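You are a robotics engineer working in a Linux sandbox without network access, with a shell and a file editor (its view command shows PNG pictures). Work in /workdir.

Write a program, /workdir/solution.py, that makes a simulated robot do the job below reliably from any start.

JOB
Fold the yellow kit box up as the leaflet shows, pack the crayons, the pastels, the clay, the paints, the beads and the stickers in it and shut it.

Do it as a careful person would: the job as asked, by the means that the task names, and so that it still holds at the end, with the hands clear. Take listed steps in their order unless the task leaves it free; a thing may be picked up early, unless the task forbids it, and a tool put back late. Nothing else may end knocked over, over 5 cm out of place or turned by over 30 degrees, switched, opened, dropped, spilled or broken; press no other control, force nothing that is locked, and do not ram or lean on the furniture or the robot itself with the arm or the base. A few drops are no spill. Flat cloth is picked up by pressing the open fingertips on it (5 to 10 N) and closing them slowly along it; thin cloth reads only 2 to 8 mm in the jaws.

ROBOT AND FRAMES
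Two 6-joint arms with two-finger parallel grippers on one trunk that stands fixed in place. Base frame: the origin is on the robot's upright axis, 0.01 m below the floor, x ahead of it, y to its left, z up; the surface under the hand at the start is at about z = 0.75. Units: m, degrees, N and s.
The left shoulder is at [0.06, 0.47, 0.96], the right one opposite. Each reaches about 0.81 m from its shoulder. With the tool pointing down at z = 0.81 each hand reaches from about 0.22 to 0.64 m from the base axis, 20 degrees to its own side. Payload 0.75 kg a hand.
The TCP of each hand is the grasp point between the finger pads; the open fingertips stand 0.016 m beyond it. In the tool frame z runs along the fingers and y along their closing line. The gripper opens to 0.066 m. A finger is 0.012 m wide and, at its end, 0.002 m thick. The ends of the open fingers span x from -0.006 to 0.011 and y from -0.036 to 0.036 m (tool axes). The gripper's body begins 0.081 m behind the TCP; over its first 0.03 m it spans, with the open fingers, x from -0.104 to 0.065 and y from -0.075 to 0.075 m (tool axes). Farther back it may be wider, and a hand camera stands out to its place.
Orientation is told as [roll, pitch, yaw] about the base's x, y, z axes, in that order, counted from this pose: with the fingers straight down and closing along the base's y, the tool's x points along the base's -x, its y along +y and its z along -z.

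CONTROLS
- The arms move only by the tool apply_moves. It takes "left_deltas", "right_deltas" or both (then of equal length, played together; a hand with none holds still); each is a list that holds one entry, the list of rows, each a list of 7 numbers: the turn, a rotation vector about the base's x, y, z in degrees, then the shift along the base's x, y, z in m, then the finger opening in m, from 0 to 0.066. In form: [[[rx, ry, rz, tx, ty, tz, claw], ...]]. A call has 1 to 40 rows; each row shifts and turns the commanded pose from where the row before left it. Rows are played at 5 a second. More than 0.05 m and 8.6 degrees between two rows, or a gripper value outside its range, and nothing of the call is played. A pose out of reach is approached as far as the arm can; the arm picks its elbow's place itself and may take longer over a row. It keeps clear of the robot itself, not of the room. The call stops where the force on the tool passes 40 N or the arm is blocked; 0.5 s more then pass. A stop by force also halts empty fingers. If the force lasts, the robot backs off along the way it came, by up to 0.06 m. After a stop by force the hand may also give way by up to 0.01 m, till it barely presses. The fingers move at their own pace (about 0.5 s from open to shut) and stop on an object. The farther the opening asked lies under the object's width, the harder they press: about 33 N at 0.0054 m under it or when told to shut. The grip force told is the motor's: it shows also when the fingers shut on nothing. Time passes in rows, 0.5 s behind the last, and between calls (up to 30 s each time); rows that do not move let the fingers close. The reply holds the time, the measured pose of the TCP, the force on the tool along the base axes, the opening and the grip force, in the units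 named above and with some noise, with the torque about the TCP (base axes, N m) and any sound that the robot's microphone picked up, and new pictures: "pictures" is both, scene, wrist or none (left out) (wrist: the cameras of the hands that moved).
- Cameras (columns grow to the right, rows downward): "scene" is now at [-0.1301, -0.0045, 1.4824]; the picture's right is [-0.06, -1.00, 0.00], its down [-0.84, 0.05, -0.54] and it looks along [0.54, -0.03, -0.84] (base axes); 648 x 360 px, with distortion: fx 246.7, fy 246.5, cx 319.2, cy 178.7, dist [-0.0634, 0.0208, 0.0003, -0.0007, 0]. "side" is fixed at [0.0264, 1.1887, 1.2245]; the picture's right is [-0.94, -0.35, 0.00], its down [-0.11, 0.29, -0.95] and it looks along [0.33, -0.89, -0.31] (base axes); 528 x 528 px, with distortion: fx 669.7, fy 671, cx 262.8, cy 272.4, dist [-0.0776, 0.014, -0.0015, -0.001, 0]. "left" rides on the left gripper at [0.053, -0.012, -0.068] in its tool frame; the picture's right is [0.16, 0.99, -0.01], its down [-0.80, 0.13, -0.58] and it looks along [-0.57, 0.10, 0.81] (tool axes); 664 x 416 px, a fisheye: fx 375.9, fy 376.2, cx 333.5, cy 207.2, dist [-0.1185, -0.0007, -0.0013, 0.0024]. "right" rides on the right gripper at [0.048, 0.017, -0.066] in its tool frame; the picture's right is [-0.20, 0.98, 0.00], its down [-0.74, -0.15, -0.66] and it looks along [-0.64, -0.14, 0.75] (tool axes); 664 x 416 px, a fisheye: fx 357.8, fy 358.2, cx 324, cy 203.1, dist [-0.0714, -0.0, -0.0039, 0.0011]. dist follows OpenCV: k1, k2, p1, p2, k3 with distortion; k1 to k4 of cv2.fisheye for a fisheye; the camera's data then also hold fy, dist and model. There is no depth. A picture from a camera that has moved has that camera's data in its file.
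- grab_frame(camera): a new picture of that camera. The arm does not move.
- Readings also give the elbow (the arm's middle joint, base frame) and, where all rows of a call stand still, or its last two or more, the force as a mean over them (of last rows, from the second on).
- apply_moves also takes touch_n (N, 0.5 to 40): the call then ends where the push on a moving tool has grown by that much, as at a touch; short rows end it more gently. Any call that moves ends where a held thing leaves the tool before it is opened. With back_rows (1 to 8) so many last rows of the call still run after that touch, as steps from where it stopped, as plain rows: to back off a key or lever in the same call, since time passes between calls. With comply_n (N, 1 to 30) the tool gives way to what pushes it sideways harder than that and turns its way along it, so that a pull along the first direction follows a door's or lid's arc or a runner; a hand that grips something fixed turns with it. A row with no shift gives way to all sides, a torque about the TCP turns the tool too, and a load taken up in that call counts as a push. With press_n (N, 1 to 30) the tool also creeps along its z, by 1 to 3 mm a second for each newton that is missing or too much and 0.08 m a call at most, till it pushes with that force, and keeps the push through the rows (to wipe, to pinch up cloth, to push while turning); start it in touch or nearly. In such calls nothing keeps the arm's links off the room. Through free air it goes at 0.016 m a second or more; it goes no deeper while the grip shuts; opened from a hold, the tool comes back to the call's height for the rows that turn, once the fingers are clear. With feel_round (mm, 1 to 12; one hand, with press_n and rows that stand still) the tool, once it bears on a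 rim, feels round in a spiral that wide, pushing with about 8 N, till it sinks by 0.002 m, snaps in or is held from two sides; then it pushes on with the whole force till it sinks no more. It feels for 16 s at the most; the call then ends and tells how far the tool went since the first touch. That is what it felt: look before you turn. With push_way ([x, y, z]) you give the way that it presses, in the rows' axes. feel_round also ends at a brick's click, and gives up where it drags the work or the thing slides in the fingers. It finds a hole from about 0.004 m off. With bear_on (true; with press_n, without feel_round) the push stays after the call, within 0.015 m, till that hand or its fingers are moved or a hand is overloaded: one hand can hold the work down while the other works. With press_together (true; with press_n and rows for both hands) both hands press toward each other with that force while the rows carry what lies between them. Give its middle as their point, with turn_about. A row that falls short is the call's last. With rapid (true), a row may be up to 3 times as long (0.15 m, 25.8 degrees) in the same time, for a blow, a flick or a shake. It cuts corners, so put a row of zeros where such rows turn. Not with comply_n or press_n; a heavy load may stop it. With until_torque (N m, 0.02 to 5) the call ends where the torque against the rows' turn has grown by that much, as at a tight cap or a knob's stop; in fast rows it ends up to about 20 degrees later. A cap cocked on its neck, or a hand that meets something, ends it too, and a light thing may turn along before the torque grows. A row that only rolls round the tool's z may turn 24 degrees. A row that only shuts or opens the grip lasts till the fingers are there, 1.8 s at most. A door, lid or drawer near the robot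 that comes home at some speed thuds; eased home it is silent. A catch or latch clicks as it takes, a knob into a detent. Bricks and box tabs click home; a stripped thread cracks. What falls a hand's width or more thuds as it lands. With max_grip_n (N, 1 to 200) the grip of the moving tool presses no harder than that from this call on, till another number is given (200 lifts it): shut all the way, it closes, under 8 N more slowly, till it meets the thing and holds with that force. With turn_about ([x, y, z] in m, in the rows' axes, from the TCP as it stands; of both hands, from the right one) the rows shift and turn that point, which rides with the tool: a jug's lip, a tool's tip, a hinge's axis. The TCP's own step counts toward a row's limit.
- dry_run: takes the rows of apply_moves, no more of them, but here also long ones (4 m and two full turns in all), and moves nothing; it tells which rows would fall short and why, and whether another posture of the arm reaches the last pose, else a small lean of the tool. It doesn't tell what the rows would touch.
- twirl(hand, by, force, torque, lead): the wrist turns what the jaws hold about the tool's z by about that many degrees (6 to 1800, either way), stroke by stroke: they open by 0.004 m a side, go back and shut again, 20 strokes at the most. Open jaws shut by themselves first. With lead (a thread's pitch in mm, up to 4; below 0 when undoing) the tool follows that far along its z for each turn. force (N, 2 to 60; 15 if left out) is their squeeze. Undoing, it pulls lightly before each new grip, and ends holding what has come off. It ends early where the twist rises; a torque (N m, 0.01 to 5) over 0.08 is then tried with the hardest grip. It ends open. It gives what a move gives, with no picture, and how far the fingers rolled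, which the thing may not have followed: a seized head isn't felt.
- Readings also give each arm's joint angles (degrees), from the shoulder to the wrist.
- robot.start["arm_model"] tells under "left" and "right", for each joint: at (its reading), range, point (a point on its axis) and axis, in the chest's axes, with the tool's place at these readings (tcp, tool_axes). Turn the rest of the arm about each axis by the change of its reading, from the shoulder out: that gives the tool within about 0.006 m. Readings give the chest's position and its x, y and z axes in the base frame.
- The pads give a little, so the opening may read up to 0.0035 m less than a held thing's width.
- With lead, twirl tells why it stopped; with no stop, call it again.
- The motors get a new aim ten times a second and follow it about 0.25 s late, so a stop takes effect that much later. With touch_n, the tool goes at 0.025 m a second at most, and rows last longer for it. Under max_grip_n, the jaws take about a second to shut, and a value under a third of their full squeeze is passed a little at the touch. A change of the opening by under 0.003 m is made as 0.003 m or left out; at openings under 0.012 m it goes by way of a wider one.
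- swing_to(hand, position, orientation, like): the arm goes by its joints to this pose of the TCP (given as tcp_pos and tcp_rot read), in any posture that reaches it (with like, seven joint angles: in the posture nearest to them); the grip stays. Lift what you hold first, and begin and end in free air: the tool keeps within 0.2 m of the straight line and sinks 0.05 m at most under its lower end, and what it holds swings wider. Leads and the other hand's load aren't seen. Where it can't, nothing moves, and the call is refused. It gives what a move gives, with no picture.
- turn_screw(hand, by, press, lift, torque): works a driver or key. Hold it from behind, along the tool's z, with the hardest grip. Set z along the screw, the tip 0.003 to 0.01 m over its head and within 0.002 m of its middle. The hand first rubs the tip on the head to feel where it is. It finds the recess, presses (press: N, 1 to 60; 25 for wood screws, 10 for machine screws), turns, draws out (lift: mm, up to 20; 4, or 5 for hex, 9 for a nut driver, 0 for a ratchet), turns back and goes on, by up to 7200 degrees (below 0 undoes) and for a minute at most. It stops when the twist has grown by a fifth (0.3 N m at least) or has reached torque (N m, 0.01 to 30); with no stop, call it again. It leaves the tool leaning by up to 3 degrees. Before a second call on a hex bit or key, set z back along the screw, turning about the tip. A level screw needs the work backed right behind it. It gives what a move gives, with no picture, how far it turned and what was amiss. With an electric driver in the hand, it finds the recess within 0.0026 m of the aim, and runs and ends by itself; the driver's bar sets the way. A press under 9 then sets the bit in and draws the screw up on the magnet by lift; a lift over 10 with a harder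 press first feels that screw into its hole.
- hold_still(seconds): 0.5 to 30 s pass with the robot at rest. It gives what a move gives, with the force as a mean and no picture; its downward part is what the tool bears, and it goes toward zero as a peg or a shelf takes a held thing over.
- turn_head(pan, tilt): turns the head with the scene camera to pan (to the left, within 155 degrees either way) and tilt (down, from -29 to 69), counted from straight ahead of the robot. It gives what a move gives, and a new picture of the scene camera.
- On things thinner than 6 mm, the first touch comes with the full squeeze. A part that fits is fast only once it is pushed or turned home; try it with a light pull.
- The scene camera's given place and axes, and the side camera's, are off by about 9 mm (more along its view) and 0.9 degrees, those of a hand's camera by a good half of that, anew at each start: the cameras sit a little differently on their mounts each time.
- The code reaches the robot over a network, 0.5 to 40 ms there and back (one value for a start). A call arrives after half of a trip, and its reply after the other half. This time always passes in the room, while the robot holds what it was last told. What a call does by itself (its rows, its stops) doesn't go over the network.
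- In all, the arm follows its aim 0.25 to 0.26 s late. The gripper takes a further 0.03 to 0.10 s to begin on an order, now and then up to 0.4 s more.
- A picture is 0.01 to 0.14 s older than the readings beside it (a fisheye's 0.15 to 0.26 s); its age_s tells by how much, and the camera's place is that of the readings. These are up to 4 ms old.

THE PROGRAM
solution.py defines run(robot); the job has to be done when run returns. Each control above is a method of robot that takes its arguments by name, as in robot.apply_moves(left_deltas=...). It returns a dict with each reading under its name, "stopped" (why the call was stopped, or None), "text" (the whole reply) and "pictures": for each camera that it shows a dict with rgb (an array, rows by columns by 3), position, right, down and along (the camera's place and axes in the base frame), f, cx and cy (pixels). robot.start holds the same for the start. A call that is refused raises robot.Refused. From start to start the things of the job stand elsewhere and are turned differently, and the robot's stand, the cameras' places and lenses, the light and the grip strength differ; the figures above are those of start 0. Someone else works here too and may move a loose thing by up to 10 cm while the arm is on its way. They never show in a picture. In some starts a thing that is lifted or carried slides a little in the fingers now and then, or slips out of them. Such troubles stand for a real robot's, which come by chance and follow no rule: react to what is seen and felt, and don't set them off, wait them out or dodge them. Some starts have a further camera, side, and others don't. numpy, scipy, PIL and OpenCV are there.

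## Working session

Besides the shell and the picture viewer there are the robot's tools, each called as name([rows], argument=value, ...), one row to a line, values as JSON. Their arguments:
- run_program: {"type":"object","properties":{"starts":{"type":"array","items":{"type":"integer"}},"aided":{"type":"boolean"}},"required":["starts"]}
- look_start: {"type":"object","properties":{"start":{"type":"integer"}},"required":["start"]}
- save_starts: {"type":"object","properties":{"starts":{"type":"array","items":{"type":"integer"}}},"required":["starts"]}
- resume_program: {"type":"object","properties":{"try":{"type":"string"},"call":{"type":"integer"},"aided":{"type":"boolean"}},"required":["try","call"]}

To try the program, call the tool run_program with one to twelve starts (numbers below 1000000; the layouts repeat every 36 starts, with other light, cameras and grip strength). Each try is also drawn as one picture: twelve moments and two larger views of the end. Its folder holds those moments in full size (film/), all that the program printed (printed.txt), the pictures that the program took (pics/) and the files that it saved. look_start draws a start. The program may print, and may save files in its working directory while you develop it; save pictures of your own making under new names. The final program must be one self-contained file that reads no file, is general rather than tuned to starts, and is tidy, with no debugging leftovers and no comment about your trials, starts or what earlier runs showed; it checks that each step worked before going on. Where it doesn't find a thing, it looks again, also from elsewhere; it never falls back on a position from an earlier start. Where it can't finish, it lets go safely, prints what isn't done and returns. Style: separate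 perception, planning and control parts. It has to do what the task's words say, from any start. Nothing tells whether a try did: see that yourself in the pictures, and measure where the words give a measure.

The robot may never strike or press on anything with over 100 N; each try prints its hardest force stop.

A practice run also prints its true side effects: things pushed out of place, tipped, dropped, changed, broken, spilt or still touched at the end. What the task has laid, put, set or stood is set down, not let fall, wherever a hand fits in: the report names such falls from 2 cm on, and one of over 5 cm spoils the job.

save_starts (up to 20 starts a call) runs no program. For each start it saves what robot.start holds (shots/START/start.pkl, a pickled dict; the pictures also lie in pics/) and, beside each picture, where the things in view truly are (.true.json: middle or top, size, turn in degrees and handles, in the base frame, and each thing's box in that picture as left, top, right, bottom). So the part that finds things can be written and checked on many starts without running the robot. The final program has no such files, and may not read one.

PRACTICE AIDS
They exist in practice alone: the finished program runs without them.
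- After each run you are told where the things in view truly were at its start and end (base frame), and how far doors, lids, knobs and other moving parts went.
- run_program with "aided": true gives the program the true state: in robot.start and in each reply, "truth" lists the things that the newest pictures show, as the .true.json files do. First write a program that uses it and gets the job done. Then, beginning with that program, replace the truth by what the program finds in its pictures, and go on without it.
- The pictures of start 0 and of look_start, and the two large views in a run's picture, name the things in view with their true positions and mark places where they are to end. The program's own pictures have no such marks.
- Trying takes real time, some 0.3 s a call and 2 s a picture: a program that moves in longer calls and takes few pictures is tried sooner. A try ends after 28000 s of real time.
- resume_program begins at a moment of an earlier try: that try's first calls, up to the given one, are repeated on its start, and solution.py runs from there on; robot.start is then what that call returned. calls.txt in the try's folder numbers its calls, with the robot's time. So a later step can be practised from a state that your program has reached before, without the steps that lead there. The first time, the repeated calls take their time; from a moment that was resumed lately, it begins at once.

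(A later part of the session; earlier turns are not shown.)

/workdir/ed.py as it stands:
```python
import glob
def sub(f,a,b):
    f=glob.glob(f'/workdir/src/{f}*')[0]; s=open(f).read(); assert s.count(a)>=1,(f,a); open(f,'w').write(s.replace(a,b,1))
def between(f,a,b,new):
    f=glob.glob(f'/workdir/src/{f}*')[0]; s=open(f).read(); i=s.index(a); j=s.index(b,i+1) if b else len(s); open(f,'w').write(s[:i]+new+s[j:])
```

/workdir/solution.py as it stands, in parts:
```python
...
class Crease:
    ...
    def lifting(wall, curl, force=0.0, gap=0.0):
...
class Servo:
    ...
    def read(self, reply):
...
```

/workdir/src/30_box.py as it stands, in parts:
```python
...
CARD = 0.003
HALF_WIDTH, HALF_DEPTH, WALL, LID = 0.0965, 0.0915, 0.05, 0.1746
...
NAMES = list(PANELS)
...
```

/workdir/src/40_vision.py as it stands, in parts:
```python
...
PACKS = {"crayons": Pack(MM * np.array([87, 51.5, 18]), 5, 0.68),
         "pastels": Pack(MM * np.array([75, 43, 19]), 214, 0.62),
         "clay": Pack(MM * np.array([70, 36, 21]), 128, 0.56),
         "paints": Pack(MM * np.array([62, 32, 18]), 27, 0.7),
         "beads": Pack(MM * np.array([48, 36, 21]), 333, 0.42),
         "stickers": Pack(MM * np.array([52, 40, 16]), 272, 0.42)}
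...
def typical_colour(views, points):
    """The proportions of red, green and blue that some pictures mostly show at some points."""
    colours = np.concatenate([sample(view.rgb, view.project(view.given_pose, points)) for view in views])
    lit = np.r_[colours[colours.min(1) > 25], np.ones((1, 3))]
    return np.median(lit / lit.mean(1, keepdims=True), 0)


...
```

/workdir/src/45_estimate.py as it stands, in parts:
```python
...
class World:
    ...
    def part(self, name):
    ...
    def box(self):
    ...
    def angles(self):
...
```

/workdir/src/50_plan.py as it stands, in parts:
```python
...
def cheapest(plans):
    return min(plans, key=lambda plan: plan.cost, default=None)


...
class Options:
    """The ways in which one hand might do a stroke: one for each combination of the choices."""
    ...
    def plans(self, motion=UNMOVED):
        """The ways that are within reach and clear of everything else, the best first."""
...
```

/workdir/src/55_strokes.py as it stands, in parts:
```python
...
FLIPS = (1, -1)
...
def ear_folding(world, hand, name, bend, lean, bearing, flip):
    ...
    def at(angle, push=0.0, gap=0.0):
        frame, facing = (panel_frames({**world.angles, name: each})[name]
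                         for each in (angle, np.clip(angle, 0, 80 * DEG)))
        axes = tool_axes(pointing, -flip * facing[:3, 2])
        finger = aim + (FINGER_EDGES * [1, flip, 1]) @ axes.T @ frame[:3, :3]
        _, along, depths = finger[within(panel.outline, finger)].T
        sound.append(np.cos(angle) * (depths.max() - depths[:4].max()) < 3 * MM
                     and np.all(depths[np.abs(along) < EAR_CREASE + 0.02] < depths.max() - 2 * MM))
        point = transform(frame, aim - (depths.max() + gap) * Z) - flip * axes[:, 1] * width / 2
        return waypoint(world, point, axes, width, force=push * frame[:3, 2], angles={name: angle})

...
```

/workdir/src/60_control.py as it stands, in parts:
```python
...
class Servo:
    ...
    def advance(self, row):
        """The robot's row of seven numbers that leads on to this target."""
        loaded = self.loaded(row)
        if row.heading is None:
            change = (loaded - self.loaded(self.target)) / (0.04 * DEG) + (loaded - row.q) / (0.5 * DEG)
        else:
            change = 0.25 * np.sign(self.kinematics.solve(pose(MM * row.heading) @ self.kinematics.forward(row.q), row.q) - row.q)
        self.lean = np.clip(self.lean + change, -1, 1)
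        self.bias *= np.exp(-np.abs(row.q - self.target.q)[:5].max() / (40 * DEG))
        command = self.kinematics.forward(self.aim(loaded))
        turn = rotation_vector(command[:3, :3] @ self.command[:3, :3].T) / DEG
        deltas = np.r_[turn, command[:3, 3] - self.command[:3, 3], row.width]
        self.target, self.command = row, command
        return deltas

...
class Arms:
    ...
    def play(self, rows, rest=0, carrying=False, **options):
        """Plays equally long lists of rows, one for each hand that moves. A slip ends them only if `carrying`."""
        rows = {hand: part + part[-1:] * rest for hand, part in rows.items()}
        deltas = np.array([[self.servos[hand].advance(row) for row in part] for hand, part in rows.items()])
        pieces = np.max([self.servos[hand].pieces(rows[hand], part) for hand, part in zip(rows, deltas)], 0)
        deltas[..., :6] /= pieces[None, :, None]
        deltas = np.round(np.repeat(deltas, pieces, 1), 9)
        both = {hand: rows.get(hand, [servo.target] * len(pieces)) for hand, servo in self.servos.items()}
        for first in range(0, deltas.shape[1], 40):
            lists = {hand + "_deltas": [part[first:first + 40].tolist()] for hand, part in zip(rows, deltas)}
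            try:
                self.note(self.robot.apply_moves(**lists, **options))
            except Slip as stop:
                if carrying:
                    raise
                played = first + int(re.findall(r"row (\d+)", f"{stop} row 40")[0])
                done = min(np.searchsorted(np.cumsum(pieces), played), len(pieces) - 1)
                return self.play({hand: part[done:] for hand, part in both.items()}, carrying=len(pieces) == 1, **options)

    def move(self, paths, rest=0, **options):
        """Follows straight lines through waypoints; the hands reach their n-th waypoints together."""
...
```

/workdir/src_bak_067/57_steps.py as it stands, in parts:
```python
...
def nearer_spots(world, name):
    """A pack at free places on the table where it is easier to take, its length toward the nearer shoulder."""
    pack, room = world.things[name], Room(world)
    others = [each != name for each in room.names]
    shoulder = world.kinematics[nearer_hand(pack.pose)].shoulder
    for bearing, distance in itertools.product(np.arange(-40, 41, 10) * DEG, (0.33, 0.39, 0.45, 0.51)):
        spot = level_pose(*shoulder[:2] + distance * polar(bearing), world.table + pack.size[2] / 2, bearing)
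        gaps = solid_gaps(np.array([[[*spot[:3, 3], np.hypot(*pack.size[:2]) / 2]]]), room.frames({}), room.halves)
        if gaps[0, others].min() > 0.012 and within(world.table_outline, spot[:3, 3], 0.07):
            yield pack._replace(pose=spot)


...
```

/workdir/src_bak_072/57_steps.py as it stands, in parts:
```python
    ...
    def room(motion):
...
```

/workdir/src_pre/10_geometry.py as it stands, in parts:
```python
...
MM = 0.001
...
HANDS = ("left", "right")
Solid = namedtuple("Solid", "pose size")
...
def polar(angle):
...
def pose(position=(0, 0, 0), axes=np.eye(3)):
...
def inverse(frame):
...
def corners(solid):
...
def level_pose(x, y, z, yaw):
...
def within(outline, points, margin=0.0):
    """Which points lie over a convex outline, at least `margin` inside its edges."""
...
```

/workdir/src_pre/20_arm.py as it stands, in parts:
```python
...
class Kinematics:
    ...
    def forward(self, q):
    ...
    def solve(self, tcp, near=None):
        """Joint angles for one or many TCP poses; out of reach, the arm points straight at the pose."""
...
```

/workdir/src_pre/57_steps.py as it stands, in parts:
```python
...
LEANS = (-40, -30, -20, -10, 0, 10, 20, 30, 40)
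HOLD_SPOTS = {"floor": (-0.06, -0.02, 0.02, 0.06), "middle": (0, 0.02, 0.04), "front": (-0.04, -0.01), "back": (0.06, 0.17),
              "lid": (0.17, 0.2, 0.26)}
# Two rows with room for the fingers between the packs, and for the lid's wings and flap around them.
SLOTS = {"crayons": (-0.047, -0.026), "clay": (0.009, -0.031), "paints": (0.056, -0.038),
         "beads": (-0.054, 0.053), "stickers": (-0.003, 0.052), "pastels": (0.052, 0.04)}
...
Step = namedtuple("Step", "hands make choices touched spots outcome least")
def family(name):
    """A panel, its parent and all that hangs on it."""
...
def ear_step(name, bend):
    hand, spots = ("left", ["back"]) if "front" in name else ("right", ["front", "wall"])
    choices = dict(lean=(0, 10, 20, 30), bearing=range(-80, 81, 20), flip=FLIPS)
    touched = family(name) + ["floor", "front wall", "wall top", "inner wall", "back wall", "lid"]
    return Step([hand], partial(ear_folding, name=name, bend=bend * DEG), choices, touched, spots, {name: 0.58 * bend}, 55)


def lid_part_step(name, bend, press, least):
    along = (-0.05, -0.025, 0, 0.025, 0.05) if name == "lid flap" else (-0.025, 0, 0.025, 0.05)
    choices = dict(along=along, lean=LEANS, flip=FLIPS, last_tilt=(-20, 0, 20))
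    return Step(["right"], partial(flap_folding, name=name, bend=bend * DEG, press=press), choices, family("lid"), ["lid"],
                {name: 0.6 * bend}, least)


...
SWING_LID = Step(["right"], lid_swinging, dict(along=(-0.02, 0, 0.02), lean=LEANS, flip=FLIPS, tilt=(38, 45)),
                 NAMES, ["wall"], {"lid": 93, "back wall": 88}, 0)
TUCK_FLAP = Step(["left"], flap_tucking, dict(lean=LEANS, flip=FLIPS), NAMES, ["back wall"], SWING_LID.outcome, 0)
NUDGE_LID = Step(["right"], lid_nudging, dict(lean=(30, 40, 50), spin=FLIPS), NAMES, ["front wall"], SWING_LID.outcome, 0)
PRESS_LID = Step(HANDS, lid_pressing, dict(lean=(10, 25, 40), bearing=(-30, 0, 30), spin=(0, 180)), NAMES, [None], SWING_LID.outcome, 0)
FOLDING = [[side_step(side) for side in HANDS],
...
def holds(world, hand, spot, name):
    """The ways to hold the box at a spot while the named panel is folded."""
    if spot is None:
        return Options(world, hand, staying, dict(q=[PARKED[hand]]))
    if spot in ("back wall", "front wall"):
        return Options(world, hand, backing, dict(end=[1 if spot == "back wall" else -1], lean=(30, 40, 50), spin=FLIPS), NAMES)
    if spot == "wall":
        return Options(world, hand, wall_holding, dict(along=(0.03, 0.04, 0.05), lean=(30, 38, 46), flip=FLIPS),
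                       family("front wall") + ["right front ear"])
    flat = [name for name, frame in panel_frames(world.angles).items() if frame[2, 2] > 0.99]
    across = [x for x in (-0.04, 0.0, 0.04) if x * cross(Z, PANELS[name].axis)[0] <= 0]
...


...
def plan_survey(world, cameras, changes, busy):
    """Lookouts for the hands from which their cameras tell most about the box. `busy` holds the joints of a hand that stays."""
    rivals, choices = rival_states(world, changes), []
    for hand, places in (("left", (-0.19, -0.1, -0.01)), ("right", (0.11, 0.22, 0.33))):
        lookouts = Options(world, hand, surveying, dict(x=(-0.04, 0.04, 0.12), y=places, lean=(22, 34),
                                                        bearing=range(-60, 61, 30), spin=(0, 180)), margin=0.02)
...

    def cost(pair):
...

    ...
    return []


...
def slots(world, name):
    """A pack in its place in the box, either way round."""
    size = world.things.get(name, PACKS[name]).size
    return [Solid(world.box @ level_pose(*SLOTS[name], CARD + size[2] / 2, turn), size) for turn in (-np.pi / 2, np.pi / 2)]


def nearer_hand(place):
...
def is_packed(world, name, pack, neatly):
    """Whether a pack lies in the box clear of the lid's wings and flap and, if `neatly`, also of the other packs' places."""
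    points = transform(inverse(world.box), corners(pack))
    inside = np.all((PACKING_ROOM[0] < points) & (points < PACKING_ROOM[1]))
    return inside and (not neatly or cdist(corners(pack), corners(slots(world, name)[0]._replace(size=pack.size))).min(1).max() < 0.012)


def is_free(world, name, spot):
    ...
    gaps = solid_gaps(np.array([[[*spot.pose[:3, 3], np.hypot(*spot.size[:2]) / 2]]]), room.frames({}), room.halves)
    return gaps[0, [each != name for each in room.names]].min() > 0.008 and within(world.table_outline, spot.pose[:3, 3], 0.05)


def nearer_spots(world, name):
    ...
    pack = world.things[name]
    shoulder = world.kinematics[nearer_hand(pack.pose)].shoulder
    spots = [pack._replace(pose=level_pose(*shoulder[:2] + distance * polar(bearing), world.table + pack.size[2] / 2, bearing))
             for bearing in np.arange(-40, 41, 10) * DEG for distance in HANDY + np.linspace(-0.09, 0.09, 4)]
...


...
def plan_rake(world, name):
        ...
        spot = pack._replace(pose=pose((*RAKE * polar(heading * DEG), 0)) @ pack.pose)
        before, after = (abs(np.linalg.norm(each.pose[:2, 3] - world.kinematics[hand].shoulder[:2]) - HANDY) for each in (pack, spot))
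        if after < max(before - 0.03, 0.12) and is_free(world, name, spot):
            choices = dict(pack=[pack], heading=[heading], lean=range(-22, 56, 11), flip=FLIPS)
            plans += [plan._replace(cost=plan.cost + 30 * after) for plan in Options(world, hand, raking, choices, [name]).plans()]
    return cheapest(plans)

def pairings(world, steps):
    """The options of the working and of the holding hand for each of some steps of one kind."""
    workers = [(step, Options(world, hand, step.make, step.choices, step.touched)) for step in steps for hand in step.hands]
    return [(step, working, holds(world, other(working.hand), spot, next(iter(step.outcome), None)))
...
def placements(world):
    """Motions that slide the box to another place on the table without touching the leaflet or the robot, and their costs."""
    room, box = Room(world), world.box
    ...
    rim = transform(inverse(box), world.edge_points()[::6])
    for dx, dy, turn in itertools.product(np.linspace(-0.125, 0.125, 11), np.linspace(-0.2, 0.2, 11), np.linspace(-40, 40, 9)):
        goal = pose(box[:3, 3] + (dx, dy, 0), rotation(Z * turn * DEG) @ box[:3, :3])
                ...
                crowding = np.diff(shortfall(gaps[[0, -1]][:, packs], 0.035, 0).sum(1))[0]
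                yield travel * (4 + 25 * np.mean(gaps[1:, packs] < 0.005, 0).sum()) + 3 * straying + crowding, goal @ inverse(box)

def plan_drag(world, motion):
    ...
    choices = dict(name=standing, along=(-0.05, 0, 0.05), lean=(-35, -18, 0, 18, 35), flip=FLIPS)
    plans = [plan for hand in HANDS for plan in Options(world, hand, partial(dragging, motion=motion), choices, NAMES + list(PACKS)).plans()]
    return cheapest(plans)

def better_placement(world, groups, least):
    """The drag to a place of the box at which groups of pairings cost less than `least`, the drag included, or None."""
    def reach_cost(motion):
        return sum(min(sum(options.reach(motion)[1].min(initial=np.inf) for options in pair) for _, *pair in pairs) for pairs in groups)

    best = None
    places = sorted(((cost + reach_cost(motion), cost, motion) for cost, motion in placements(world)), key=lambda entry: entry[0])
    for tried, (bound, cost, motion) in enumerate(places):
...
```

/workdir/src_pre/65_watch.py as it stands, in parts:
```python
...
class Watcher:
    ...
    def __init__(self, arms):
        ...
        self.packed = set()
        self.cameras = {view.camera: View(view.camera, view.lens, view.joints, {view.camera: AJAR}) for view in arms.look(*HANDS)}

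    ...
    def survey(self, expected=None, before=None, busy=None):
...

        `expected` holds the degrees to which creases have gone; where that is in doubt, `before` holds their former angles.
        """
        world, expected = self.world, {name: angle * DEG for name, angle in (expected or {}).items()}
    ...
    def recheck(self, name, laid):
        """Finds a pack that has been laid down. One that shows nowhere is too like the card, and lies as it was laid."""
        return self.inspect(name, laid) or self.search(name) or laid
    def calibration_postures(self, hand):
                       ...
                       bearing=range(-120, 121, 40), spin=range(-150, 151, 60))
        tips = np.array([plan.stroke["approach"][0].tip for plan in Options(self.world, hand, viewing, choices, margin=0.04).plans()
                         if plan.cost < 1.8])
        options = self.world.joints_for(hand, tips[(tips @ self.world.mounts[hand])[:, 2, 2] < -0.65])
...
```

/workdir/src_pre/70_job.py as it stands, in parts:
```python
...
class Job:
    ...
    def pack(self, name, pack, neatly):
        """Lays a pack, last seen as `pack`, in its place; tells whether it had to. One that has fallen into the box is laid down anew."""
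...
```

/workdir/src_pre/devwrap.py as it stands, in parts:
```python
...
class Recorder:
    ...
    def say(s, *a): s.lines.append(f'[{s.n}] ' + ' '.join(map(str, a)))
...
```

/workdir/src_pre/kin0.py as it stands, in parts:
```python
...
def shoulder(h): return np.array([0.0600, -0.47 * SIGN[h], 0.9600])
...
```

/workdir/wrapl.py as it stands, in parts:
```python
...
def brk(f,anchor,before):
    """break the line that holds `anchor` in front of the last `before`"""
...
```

```bash
cd /workdir && cat src/70_job.py; cat src/e7.py
```

```text
# ======================================================================================
# The job
# ======================================================================================
SETTING_TIME = 6  # seconds for which a crease is held so that it keeps its share of the bend
OVERSHOOT = 11 * MM  # a pushing finger that gets this far beyond its aim has lost the card
PACK_GRIP = 12  # newtons
FRICTION_READING = 6  # newtons that the joints' friction adds to the reading of a hand that presses down


class Job:
    def __init__(self, arms):
        self.arms, self.world, self.watcher = arms, arms.world, Watcher(arms)

    def slide_box(self, *groups):
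        """Slides the box if that eases a step of each group; tells whether it has."""
        choices = [pairings(self.world, steps) for steps in groups]
        costs = [best_team(self.world, pairs).cost for pairs in choices]
        return self.slide(max(costs) > EASY and better_placement(self.world, choices, sum(costs) - 0.5))

    def slide(self, drag):
        if drag:
            self.attempt(self.drag, drag)
            self.watcher.survey()
        return bool(drag)

    def attempt(self, action, *plans):
        """Tells whether an action ran to its end; if not, the hands back off."""
        try:
            action(*plans)
        except Failure as failure:
            R.say('FAILED', str(failure)[:80])
            self.arms.back_off()
            return False
        return True

    def play(self, phase, *plans, **options):
        paths = {plan.hand: plan.stroke[phase] for plan in plans if phase in plan.stroke}
        if paths:
            self.arms.move(paths, **options)

    def bear_down(self, phase, plan, factors, slack):
        """Plays a phase with ever more downward force till the hand is down; tells whether it came close to that."""
        for factor in factors:
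            self.arms.move({plan.hand: [point._replace(load=point.load * [1, 1, factor, 1, 1, 1]) for point in plan.stroke[phase]]}, rest=1)
            R.say('pressed %.1f' % (self.arms.miss(plan.hand)[2] / MM))
            if self.arms.miss(plan.hand)[2] < slack:
                break
        return self.arms.miss(plan.hand)[2] < slack + 5 * MM

    def begin(self, *plans):
        self.arms.swing({**PARKING, **self.arms.first_stations(*plans)})
        self.play("approach", *plans, rest=1)
        R.say('hop! %.1f' % (max(self.arms.miss(plan.hand)[2] for plan in plans) / MM))
        if any(self.arms.miss(plan.hand)[2] > 10 * MM for plan in plans):
            raise Failure("a hand has come down on something")
        self.arms.settle(plans[0].hand)

    def drag(self, plan):
        self.begin(plan)
        self.play("grip", plan, max_grip_n=25, rest=4)
        self.play("drag", plan, rest=1)
        self.world.move_box(plan.make.keywords["motion"])
        self.play("release", plan, max_grip_n=200)
        self.play("leave", plan)

    def hold_down(self, worker, holder):
        """The holding hand presses the box down, more gently after an overload, and leans against the coming push."""
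        arms, hold = self.arms, holder.stroke["hold"][0]
        pushes = [point.load * [1, 1, 0, 0, 0, 0] for phase in worker.stroke.values() for point in phase]
        pressing = hold.load * (0.6 if holder.hand in arms.overloaded else 1)
        bracing, arms.overloaded = pressing - 0.5 * max(pushes, key=np.linalg.norm), []
        arms.land({plan.hand: plan.stroke["land"][0] for plan in (worker, holder) if "land" in plan.stroke})
        self.play("grip", holder, rest=3)
        arms.move({holder.hand: [hold._replace(load=pressing), hold._replace(load=bracing)]})
        lacking = FRICTION_READING - pressing[2] - arms.servos[holder.hand].force[2]
        R.say('hop? %.1f' % lacking)
        if lacking > 4 and "land" in holder.stroke:
            arms.move({holder.hand: [hold._replace(load=bracing - np.r_[min(lacking, 8) * Z, 0, 0, 0])]})

    def wedge(self, worker, inward):
        """Slides the outer finger up to a flap's edge; it hops higher if it sticks to the table."""
        arms, hand = self.arms, worker.hand
        arms.land({hand: worker.stroke["land"][0]})
        table = arms.lower_finger(hand)[2]
        for height in MM * np.array([0, 1.5, 3.5, 6]):
            arms.move({hand: [shifted(point, height * Z) for point in worker.stroke["hop"]]})
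            R.say('hop %.1f z %.1f' % (arms.miss(hand) @ inward / MM, arms.miss(hand)[2] / MM))
            if arms.miss(hand) @ inward > -3 * MM or arms.lower_finger(hand)[2] > table + 0.6 * MM:
                break
        self.play("wedge", worker)
        R.say('wedge %.1f z %.1f' % (arms.miss(hand) @ inward / MM, arms.miss(hand)[2] / MM))

    def pry(self, worker):
        """Works the outer finger under a flat flap's edge."""
        arms, hand, jog = self.arms, worker.hand, worker.stroke["jog"][0]
        inward, table = unit(jog.load[:3] * [1, 1, 0]), arms.lower_finger(hand)[2]
        wanted = jog.tip[2, 3] - worker.stroke["land"][0].tip[2, 3]
        for _ in range(3):
            self.wedge(worker, inward)
            if arms.miss(hand) @ inward < OVERSHOOT:
                break
            arms.offsets[hand] = arms.offsets[hand] - 3 * MM * inward
            self.play("retreat", worker)
        else:
            raise Failure("the finger slides over the card")
        for _ in range(4):
            arms.move({hand: [jog]}, rest=1)
            rise = arms.lower_finger(hand)[2] - table
            if rise > 0.65 * wanted:
                break
            jog = shifted(jog, (wanted - rise) * Z)
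        R.say('rise %.1f in %.1f' % (rise / MM, arms.miss(hand) @ inward / MM))
        if arms.miss(hand) @ inward < OVERSHOOT:
            arms.offsets[hand] = arms.offsets[hand] + np.clip(arms.miss(hand) @ inward, -5 * MM, 5 * MM) * inward
        self.play("back", worker)
        self.wedge(worker, inward)
        if "loosen" in worker.stroke:
            self.play("loosen", worker)
            self.play("retreat", worker)
            self.wedge(worker, inward)

    def fold(self, worker, holder):
        self.begin(worker, holder)
        self.hold_down(worker, holder)
        if "wedge" in worker.stroke:
            self.pry(worker)
        self.play("lift", worker)
        if "nip" in worker.stroke:
            self.play("nip", worker)
            self.arms.wait(SETTING_TIME)
        self.play("grip", worker, rest=3)
        self.play("fold", worker)
        if worker.make.func is ear_folding:
            self.arms.settle(worker.hand)
        self.arms.wait(SETTING_TIME)
        self.play("unload", worker)
        self.play("leave", worker)
        self.play("leave", holder)

    def lock_front(self, worker, holder):
        self.begin(worker, holder)
        self.hold_down(worker, holder)
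        self.play("stand", worker, max_grip_n=30)
        self.play("roll", worker)
        if not self.bear_down("bend", worker, (1, 1.6, 2.2), 5 * MM):
            raise Failure("the inner wall does not roll over")
        clicks = 0 if self.has_worked(LOCK_FRONT) else self.arms.clicks
        for _ in range(5):
            for phase, rest in (("close", 2), ("squeeze", 7), ("rock", 3)):
                self.play(phase, worker, max_grip_n=30, rest=rest)
            if self.arms.servos[worker.hand].width < 0.013:
                for phase, grip in (("regrip", 10), ("drag", 10), ("home", 20)):
                    self.play(phase, worker, max_grip_n=grip, rest=6)
            self.play("reopen", worker, max_grip_n=200)
            if self.arms.clicks > clicks:
                break
        else:
            raise Failure("the tabs do not click home")
        self.play("leave", worker)
        self.play("leave", holder)

    def shut_lid(self, swing, holder):
        """The right hand swings the lid over and hands it to the left one, which tucks the flap in."""
        self.begin(swing, holder)
        self.hold_down(swing, holder)
        self.play("fold", swing, rest=2)
        self.play("straddle", swing, rest=3)
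        self.play("leave", holder)
        self.play("lower", swing)
        self.watcher.survey(LID_HELD, self.world.angles, busy=swing.hand)
        if lid_turn(self.world) < 115:
            raise Failure("the lid has slipped from the fingers")
        self.watcher.survey(LID_HELD, busy=swing.hand)
        self.hand_over(swing)

    def shut_again(self, nudge, stopper):
        """The right hand pushes a lid that has sprung back over the box, while the left one keeps the box from sliding."""
        self.begin(nudge, stopper)
        self.play("meet", stopper)
        self.play("fold", nudge, stopper)
        self.arms.wait(SETTING_TIME)
        self.play("unload", stopper)
        self.play("leave", stopper)
        self.watcher.survey({"back wall": 86, "lid": 64, "lid flap": 62}, busy=nudge.hand)
        self.hand_over(nudge)

    def meet(self, plan):
        self.arms.swing(self.arms.first_stations(plan))
        self.play("approach", plan)
        self.play("meet", plan)

    def hand_over(self, giver):
        """The left hand takes the lid over from the right one, which then backs the box."""
        _, _, tuck, backer = best_team(self.world, pairings(self.world, [TUCK_FLAP]))
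        if not tuck:
            raise Failure("the flap is out of reach")
        self.meet(tuck)
        self.play("leave", giver)
        self.meet(backer)
        self.tuck_flap(tuck, backer)

    def tuck_flap(self, tuck, backer):
        """Lowers the lid with its flap held back, and farther back if it lands on the front wall."""
        arms, backward = self.arms, self.world.box[:3, 1]
        for _ in range(3):
            self.play("hold", tuck, backer)
            if arms.miss(tuck.hand)[2] < 6 * MM and arms.miss(tuck.hand) @ backward > -12 * MM:
                break
            arms.offsets[tuck.hand] = arms.offsets[tuck.hand] + 6 * MM * backward
        else:
            raise Failure("the flap does not go in")
        arms.offsets[tuck.hand] = 0 * Z
        self.play("unload", tuck, backer, rest=1)
        self.world.expect({"lid flap": 87 * DEG})
        self.play("open", tuck)
        self.press_home(tuck)
        self.play("leave", backer)

    def press_lid(self, plan, idle):
        self.begin(plan, idle)
        self.press_home(plan)

    def press_home(self, plan):
        if not self.bear_down("press", plan, (1, 3, 6), 0):
            raise Failure("the lid does not go down")
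        self.arms.wait(SETTING_TIME)
        self.play("leave", plan)

    def perform(self, *groups):
        """Does the easiest step of the first group and looks at the result; returns the step if it has worked."""
        for _ in range(4):
            slid = self.slide_box(*groups)
            _, step, worker, holder = best_team(self.world, pairings(self.world, groups[0]))
            if not slid and (step or not self.slide(plan_return(self.world))):
                break
        if not step:
            raise Failure("there is no room for the hands")
        action = {front_locking: self.lock_front, lid_swinging: self.shut_lid, lid_nudging: self.shut_again,
                  lid_pressing: self.press_lid}.get(step.make, self.fold)
        before = self.world.angles
        finished = self.attempt(action, worker, holder)
        self.watcher.survey(step.outcome, before)
        worked = finished and self.has_worked(step)
        self.world.failed_plans = [] if worked else self.world.failed_plans + [worker]
        return step if worked else None

    def work_off(self, steps):
        """Does steps till the pictures show that each has worked."""
        for _ in range(len(steps) + 6):
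            done = self.perform(steps)
            steps = [step for step in steps if step is not done]
            if not steps:
                return
        if not all(map(self.has_worked, steps)):
            raise Failure(f"the {next(iter(steps[0].outcome))} does not stay folded")

    def has_worked(self, step):
        return all(self.world.angles[name] >= least * DEG for name, least in zip(step.outcome, np.atleast_1d(step.least)))

    def is_holding(self, plan):
        return abs(self.arms.servos[plan.hand].width - plan.make.keywords["pack"].size[1]) < 0.009

    def carry(self, start, end):
        self.play("lift", start, carrying=True)
        self.arms.swing({end.hand: self.arms.station(end.hand, end.stroke["lift"][-1])}, carrying=True)
        self.play("lower", end, rest=1, carrying=True)
        self.arms.settle(end.hand)

    def set_down(self, plan):
        self.play("sink", plan, rest=1, carrying=True)
        self.arms.land({plan.hand: plan.stroke["set"][0]})
        self.play("release", plan, max_grip_n=200, rest=3)
        self.play("leave", plan)

    def transfer(self, take, put):
        self.begin(take)
        self.play("reach", take)
        self.arms.land({take.hand: take.stroke["touch"][0]})
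        R.say('hop@ %.1f' % (self.arms.offsets[take.hand][2] / MM))
        if self.arms.offsets[take.hand][2] > 12.5 * MM:
            self.arms.move({take.hand: take.stroke["approach"][:1]})
            raise Failure("a finger has come down on a pack")
        self.play("grip", take, max_grip_n=PACK_GRIP, rest=7)
        if not self.is_holding(take):
            raise Failure("the fingers have missed the pack")
        try:
            if not is_short(take, put):
                self.carry(take, put)
            self.set_down(put)
        except Slip:
            raise
        except Failure:
            if self.arms.servos[put.hand].target.width == 0 and self.is_holding(take):
                self.carry(put, take)
                self.set_down(take)
            raise

    def rake(self, plan):
        self.begin(plan)
        self.arms.land({plan.hand: plan.stroke["set"][0]})
        self.play("rake", plan)
        self.play("leave", plan)

    def plan_packing(self, name):
        """The way to bring a pack into the box. Where there is none, the box or the pack is to be moved first."""
        world = self.world
        team = plan_transfer(world, name, slots(world, name))
        if team is not NO_TEAM or self.slide_box([packing_step(world, name)]):
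            return team
        rake = plan_rake(world, name)
        if rake:
            self.attempt(self.rake, rake)
            return NO_TEAM
        team = plan_transfer(world, name, nearer_spots(world, name))
        if team is NO_TEAM:
            self.slide(plan_room(world, corners(world.things[name])))
        return team

    def pack(self, name, pack, neatly):
        """Lays a pack, last seen as `pack`, in its place; tells whether it had to. One that has fallen into the box is laid down anew."""
        world, watcher, laid = self.world, self.watcher, True
        for tries in range(9):
            if pack and laid and is_packed(world, name, pack, neatly and tries < 4):
                watcher.packed.add(name)
                world.things.pop(name, None)
                return tries > 0
            watcher.packed.discard(name)
            take = None
            if pack:
                world.things[name] = pack
                _, _, take, put = self.plan_packing(name)
            else:
                world.things.pop(name, None)
                self.slide(plan_return(world) or plan_room(world, transform(world.box, HIDING_PLACES)))
            laid = not take or self.attempt(self.transfer, take, put)
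            pack = watcher.recheck(name, put.make.keywords["pack"]) if take and laid else watcher.search(name)
        raise Failure(f"the {name} cannot be brought into the box")

    def fold_box(self, groups=FOLDING):
        for steps in groups:
            self.work_off(steps)
            if steps[0] is LOCK_FRONT:
                self.world.locked = list(LOCK_FRONT.outcome)
                self.watcher.survey(LOCK_FRONT.outcome)

    def pack_box(self):
        """Lays the packs in one after the other, then checks them all once more."""
        world = self.world
        self.slide_box(*([packing_step(world, name)] for name in PACKS))
        for name in PACKS:
            self.pack(name, self.watcher.search(name), neatly=True)
        for _ in range(3):
            self.watcher.survey()
            if not any([self.pack(name, self.watcher.recheck(name, slots(world, name)[0]), neatly=False) for name in PACKS]):
                break

    def shut_box(self):
        for _ in range(7):
            turn = lid_turn(self.world)
            if turn > LID_UP:
                steps = [PRESS_LID] if turn > 165 else [NUDGE_LID, TUCK_FLAP]
            else:
                steps = [LIFT_LID] * (not self.has_worked(LIFT_LID)) + [SWING_LID, TUCK_FLAP]
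            if self.perform(*([step] for step in steps)) and lid_turn(self.world) > 175:
                return
        raise Failure("the lid does not stay shut")


def run(robot):
    arms = Arms(robot, World({hand: Kinematics(hand) for hand in HANDS}))
    job = Job(arms)
    parts = {"finding the box": job.watcher.calibrate, "folding it": job.fold_box, "packing it": job.pack_box, "shutting it": job.shut_box}
    try:
        for name, part in list(parts.items()):
            part()
            del parts[name]
    except (Failure, robot.Refused) as failure:
        print(f"Not done: {', '.join(parts)} ({failure}).")
        arms.back_off()
    job.attempt(arms.swing, PARKING)


def experiment(a, w):
    j = spy(Job(a), SPY)
    parts = dict(cal=lambda: calibrated(a), **{t: partial(j.fold_box, [g]) for t, g in zip(['s', 'e', 'f1', 'f2', 'b', 'w'], FOLDING)}, p=j.pack_box, l=j.shut_box)
    done = pickle.loads(base64.b64decode(SAVED)).get('name')
    if done in ('f2', 'b', 'w', 'p'): w.locked = list(LOCK_FRONT.outcome); w.expect({k: v * DEG for k, v in LOCK_FRONT.outcome.items()})
    if done == 'p': j.watcher.packed = set(PACKS); j.watcher.survey()
    for tag in list(parts)[list(parts).index(done) + 1 if done else 0:]:
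        parts[tag]()
        if tag != 'cal': R.mark(tag)
        if tag == UNTIL: break
SPY = ()
UNTIL = ''
```

```bash
cd /workdir && cat > t3.py <<'EOF'
from wrapl import brk
from ed import sub
sub('57','''"front": (-0.04, -0.01), "back": (0.06, 0.17),
              "lid": (0.17, 0.2, 0.26)}''','''"front": (-0.04, -0.01),
              "back": (0.06, 0.17), "lid": (0.17, 0.2, 0.26)}''')
brk('57','partial(ear_folding, name=name','{name: 0.58')
sub('57','''choices, family("lid"), ["lid"],
                {name: 0.6 * bend}, least)''','''choices, family("lid"),
                ["lid"], {name: 0.6 * bend}, least)''')
brk('57','NUDGE_LID = Step(','NAMES, [')
brk('57','PRESS_LID = Step(','NAMES, [')
sub('57','''        return Options(world, hand, backing, dict(end=[1 if spot == "back wall" else -1], lean=(30, 40, 50), spin=FLIPS), NAMES)''',
'''        end = 1 if spot == "back wall" else -1
        return Options(world, hand, backing, dict(end=[end], lean=(30, 40, 50), spin=FLIPS), NAMES)''')
sub('57','''    """Lookouts for the hands from which their cameras tell most about the box. `busy` holds the joints of a hand that stays."""''',
'''    """Lookouts for the hands from which their cameras tell most about the box.

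    `busy` holds the joints of a hand that has to stay where it is.
    """''')
sub('57','''    return [Solid(world.box @ level_pose(*SLOTS[name], CARD + size[2] / 2, turn), size) for turn in (-np.pi / 2, np.pi / 2)]''',
'''    return [Solid(world.box @ level_pose(*SLOTS[name], CARD + size[2] / 2, turn), size)
            for turn in (-np.pi / 2, np.pi / 2)]''')
sub('57','''    """Whether a pack lies in the box clear of the lid's wings and flap and, if `neatly`, also of the other packs' places."""''',
'''    """Whether a pack lies in the box clear of the lid's wings and flap and, if `neatly`, of the other packs' places."""''')
sub('57','''    return inside and (not neatly or cdist(corners(pack), corners(slots(world, name)[0]._replace(size=pack.size))).min(1).max() < 0.012)''',
'''    place = slots(world, name)[0]._replace(size=pack.size)
    return inside and (not neatly or cdist(corners(pack), corners(place)).min(1).max() < 0.012)''')
sub('57','''    return gaps[0, [each != name for each in room.names]].min() > 0.008 and within(world.table_outline, spot.pose[:3, 3], 0.05)''',
'''    others = [each != name for each in room.names]
    return gaps[0, others].min() > 0.008 and within(world.table_outline, spot.pose[:3, 3], 0.05)''')
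sub('57','''    shoulder = world.kinematics[nearer_hand(pack.pose)].shoulder
    spots = [pack._replace(pose=level_pose(*shoulder[:2] + distance * polar(bearing), world.table + pack.size[2] / 2, bearing))''',
'''    shoulder, height = world.kinematics[nearer_hand(pack.pose)].shoulder, world.table + pack.size[2] / 2
    spots = [pack._replace(pose=level_pose(*shoulder[:2] + distance * polar(bearing), height, bearing))''')
brk('57','before, after = (abs(np.linalg.norm','for each in')
brk('57','plans += [plan._replace(cost=plan.cost + 30 * after)','for plan in')
brk('57','workers = [(step, Options(','for step in steps')
sub('57','''    """Motions that slide the box to another place on the table without touching the leaflet or the robot, and their costs."""''',
'''    """Motions that slide the box over the table without touching the leaflet or the robot, and their costs."""''')
brk('57','for dx, dy, turn in itertools','np.linspace(-40')
sub('57','''                yield travel * (4 + 25 * np.mean(gaps[1:, packs] < 0.005, 0).sum()) + 3 * straying + crowding, goal @ inverse(box)''',
'''                shoving = np.mean(gaps[1:, packs] < 0.005, 0).sum()
                yield travel * (4 + 25 * shoving) + 3 * straying + crowding, goal @ inverse(box)''')
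sub('57','''    plans = [plan for hand in HANDS for plan in Options(world, hand, partial(dragging, motion=motion), choices, NAMES + list(PACKS)).plans()]
    return cheapest(plans)''','''    make, touched = partial(dragging, motion=motion), NAMES + list(PACKS)
    return cheapest(plan for hand in HANDS for plan in Options(world, hand, make, choices, touched).plans())''')
sub('57','''    """The drag to a place of the box at which groups of pairings cost less than `least`, the drag included, or None."""''',
'''    """The drag to a place at which groups of pairings cost less than `least`, the drag included, or None."""''')
brk('57','return sum(min(sum(options.reach','for pairs in groups')
brk('57','places = sorted(((cost + reach_cost','key=lambda')
sub('60','''            change = 0.25 * np.sign(self.kinematics.solve(pose(MM * row.heading) @ self.kinematics.forward(row.q), row.q) - row.q)''',
'''            ahead = pose(MM * row.heading) @ self.kinematics.forward(row.q)
            change = 0.25 * np.sign(self.kinematics.solve(ahead, row.q) - row.q)''')
sub('60','''                return self.play({hand: part[done:] for hand, part in both.items()}, carrying=len(pieces) == 1, **options)''',
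'''                remainder = {hand: part[done:] for hand, part in both.items()}
                return self.play(remainder, carrying=len(pieces) == 1, **options)''')
brk('65','self.cameras = {','for view in')
sub('65','''        `expected` holds the degrees to which creases have gone; where that is in doubt, `before` holds their former angles.''',
'''        `expected` holds the degrees to which creases have gone; where that is in doubt, `before` holds their
        former angles.''')
sub('65','''        """Finds a pack that has been laid down. One that shows nowhere is too like the card, and lies as it was laid."""''',
'''        """Finds a pack that has been laid down. One that shows nowhere is too like the card and lies as laid."""''')
sub('65','''        tips = np.array([plan.stroke["approach"][0].tip for plan in Options(self.world, hand, viewing, choices, margin=0.04).plans()
                         if plan.cost < 1.8])''','''        plans = Options(self.world, hand, viewing, choices, margin=0.04).plans()
        tips = np.array([plan.stroke["approach"][0].tip for plan in plans if plan.cost < 1.8])''')
sub('70','''        except Failure as failure:
            R.say('FAILED', str(failure)[:80])''','''        except Failure:
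            R.say('FAILED', str(__import__('sys').exc_info()[1])[:80])''')
sub('70','''            self.arms.move({plan.hand: [point._replace(load=point.load * [1, 1, factor, 1, 1, 1]) for point in plan.stroke[phase]]}, rest=1)''',
'''            path = [point._replace(load=point.load * [1, 1, factor, 1, 1, 1]) for point in plan.stroke[phase]]
            self.arms.move({plan.hand: path}, rest=1)''')
sub('70','''        """The right hand pushes a lid that has sprung back over the box, while the left one keeps the box from sliding."""''',
'''        """The right hand pushes a lid that has sprung back over the box; the left one keeps the box from sliding."""''')
brk('70','return all(self.world.angles[name] >= least','for name, least')
sub('70','''        """Lays a pack, last seen as `pack`, in its place; tells whether it had to. One that has fallen into the box is laid down anew."""''',
'''        """Lays a pack, last seen as `pack`, in its place; tells whether it had to.

        One that has fallen into the box is laid down anew.
        """''')
sub('70','''            if not any([self.pack(name, self.watcher.recheck(name, slots(world, name)[0]), neatly=False) for name in PACKS]):
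''','''            moved = [self.pack(name, self.watcher.recheck(name, slots(world, name)[0]), neatly=False) for name in PACKS]
            if not any(moved):
''')
brk('70','parts = {"finding the box"','"packing it"')
EOF
python3 t3.py && grep -nE '^.{121,}$' src/[0-9]*.py | grep -v R.say; cat mockall.sh; python3 build.py e7.py && time sh mockall.sh 22 4
```

```text
src/55_strokes.py:248:        stroke["lift"] = [lifting(min(first_wall + wall, top), first_curl + curl, force) for wall, curl, force in states]
# mockall.sh starts...
for i in "$@"; do echo $i; done | xargs -P2 -I{} sh -c 'echo {} $(python3 mock.py {} 2>&1 | tail -2 | tr "\n" " " | cut -c1-200) drags $(grep -c "plan dragging" /tmp/mock{}/say.txt) moves $(grep -c "plan handling" /tmp/mock{}/say.txt) fails $(grep -c FAILED /tmp/mock{}/say.txt)'
4 ok time 1678 calls 696 pics 119 sum 2774742141 drags 5 moves 6 fails 0
22 ok time 1957 calls 789 pics 140 sum 3310612494 drags 8 moves 6 fails 0
real	1m57.510s
user	3m35.524s
sys	0m0.940s
```

```bash
cd /workdir && python3 - <<'EOF'
from wrapl import brk
brk('55','stroke["lift"] = [lifting(min(first_wall','for wall, curl, force')
EOF
python3 build.py && grep -nE '^.{121,}$' solution.py; grep -nE '\bR\.|print\(|open\(|pickle|__import__' solution.py; wc solution.py; python3 - <<'EOF'
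import ast,re,collections,glob
src=open('/workdir/solution.py').read(); tree=ast.parse(src)
words=collections.Counter(re.findall(r'[A-Za-z_]\w*',src))
for n in ast.walk(tree):
    if isinstance(n,(ast.FunctionDef,ast.ClassDef)) and words[n.name]<2: print('unused def',n.name)
    if isinstance(n,ast.Name) and isinstance(n.ctx,ast.Store) and words[n.id]<2: print('unused name',n.id,n.lineno)
    if isinstance(n,(ast.Import,ast.ImportFrom)):
        for a in n.names:
            if words[a.asname or a.name]<2: print('unused import',a.name)
    if isinstance(n,ast.FunctionDef):
        st={m.id for m in ast.walk(n) if isinstance(m,ast.Name) and isinstance(m.ctx,ast.Store)}|{a.arg for a in n.args.args}
        ld={m.id for m in ast.walk(n) if isinstance(m,ast.Name) and isinstance(m.ctx,ast.Load)}
        u=st-ld-{'_','self'}
        if u: print('locals unused',n.name,u)
# functions whose AST differs from src_pre
old=''.join(l for f in sorted(glob.glob('/workdir/src_pre/[0-9]*.py')) for l in open(f) if 'R.say(' not in l)
def fs(t):
    out={}
    for n in t.body:
        for m in (n.body if isinstance(n,ast.ClassDef) else [n]):
            if isinstance(m,ast.FunctionDef):
                b=m.body[1:] if ast.get_docstring(m) else m.body
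                out[(getattr(n,'name',''),m.name)]=[ast.dump(x) for x in b]
            elif isinstance(m,ast.Assign): out[ast.dump(m.targets[0])]=ast.dump(m)
    return out
a,b=fs(ast.parse(old)),fs(tree)
print(set(a)^set(b),[k for k in a if a[k]!=b.get(k)])
# undefined globals
import symtable,builtins
top=symtable.symtable(src,'s','exec'); g={s.get_name() for s in top.get_symbols() if s.is_assigned() or s.is_imported() or s.is_namespace()}
def walk(t):
    for s in t.get_symbols():
        if s.is_global() and s.get_name() not in g and not hasattr(builtins,s.get_name()): print('undefined',t.get_name(),s.get_name())
    for c in t.get_children(): walk(c)
walk(top)
EOF
```

```text
2644:        print(f"Not done: {', '.join(parts)} ({failure}).")
  2646  15890 135718 solution.py
locals unused flap_folding {'hand'}
locals unused dragging {'hand'}
locals unused front_raising {'hand'}
locals unused front_locking {'hand'}
locals unused handling {'hand'}
locals unused raking {'hand', 'world'}
locals unused wall_holding {'hand'}
locals unused lid_lifting {'hand'}
locals unused lid_swinging {'hand'}
locals unused flap_tucking {'hand'}
locals unused backing {'hand'}
locals unused lid_nudging {'hand'}
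unused def run
unused name HALF_WIDTH 225
set() [('World', 'joints_for'), ('World', 'refine'), ('find_pack', 'find_pack'), ('find_pack_near', 'find_pack_near'), ('find_table', 'find_table'), ('find_leaflet', 'find_leaflet'), ('Room', 'route'), ('Room', 'trace'), ('Options', 'plans'), ('front_raising', 'front_raising'), ('front_locking', 'front_locking'), ('handling', 'handling'), ('wall_holding', 'wall_holding'), ('lid_swinging', 'lid_swinging'), ('holds', 'holds'), ('is_packed', 'is_packed'), ('is_free', 'is_free'), ('nearer_spots', 'nearer_spots'), ('placements', 'placements'), ('plan_drag', 'plan_drag'), ('Servo', 'advance'), ('Arms', 'play'), ('Watcher', 'calibration_postures'), ('Job', 'attempt'), ('Job', 'bear_down'), ('Job', 'pack_box')]
```

```bash
cd /workdir && grep -n HALF_WIDTH *.py src/*.py | grep -v '^solution' | head; python3 - <<'EOF'
from ed import sub
sub('30','HALF_WIDTH, HALF_DEPTH, WALL, LID = 0.0965, 0.0915, 0.05, 0.1746','HALF_DEPTH, WALL, LID = 0.0915, 0.05, 0.1746')
EOF
python3 build.py && (python3 mock.py 4 2>&1 | tail -2 & python3 mock.py 29 2>&1 | tail -2; wait); rm -rf src_bak_080; cp -r src src_bak_080
```

```text
src/30_box.py:5:HALF_WIDTH, HALF_DEPTH, WALL, LID = 0.0965, 0.0915, 0.05, 0.1746
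ok time 1665 calls 678 pics 114 sum 1658394736
ok time 1684 calls 697 pics 117 sum 4064992318
```

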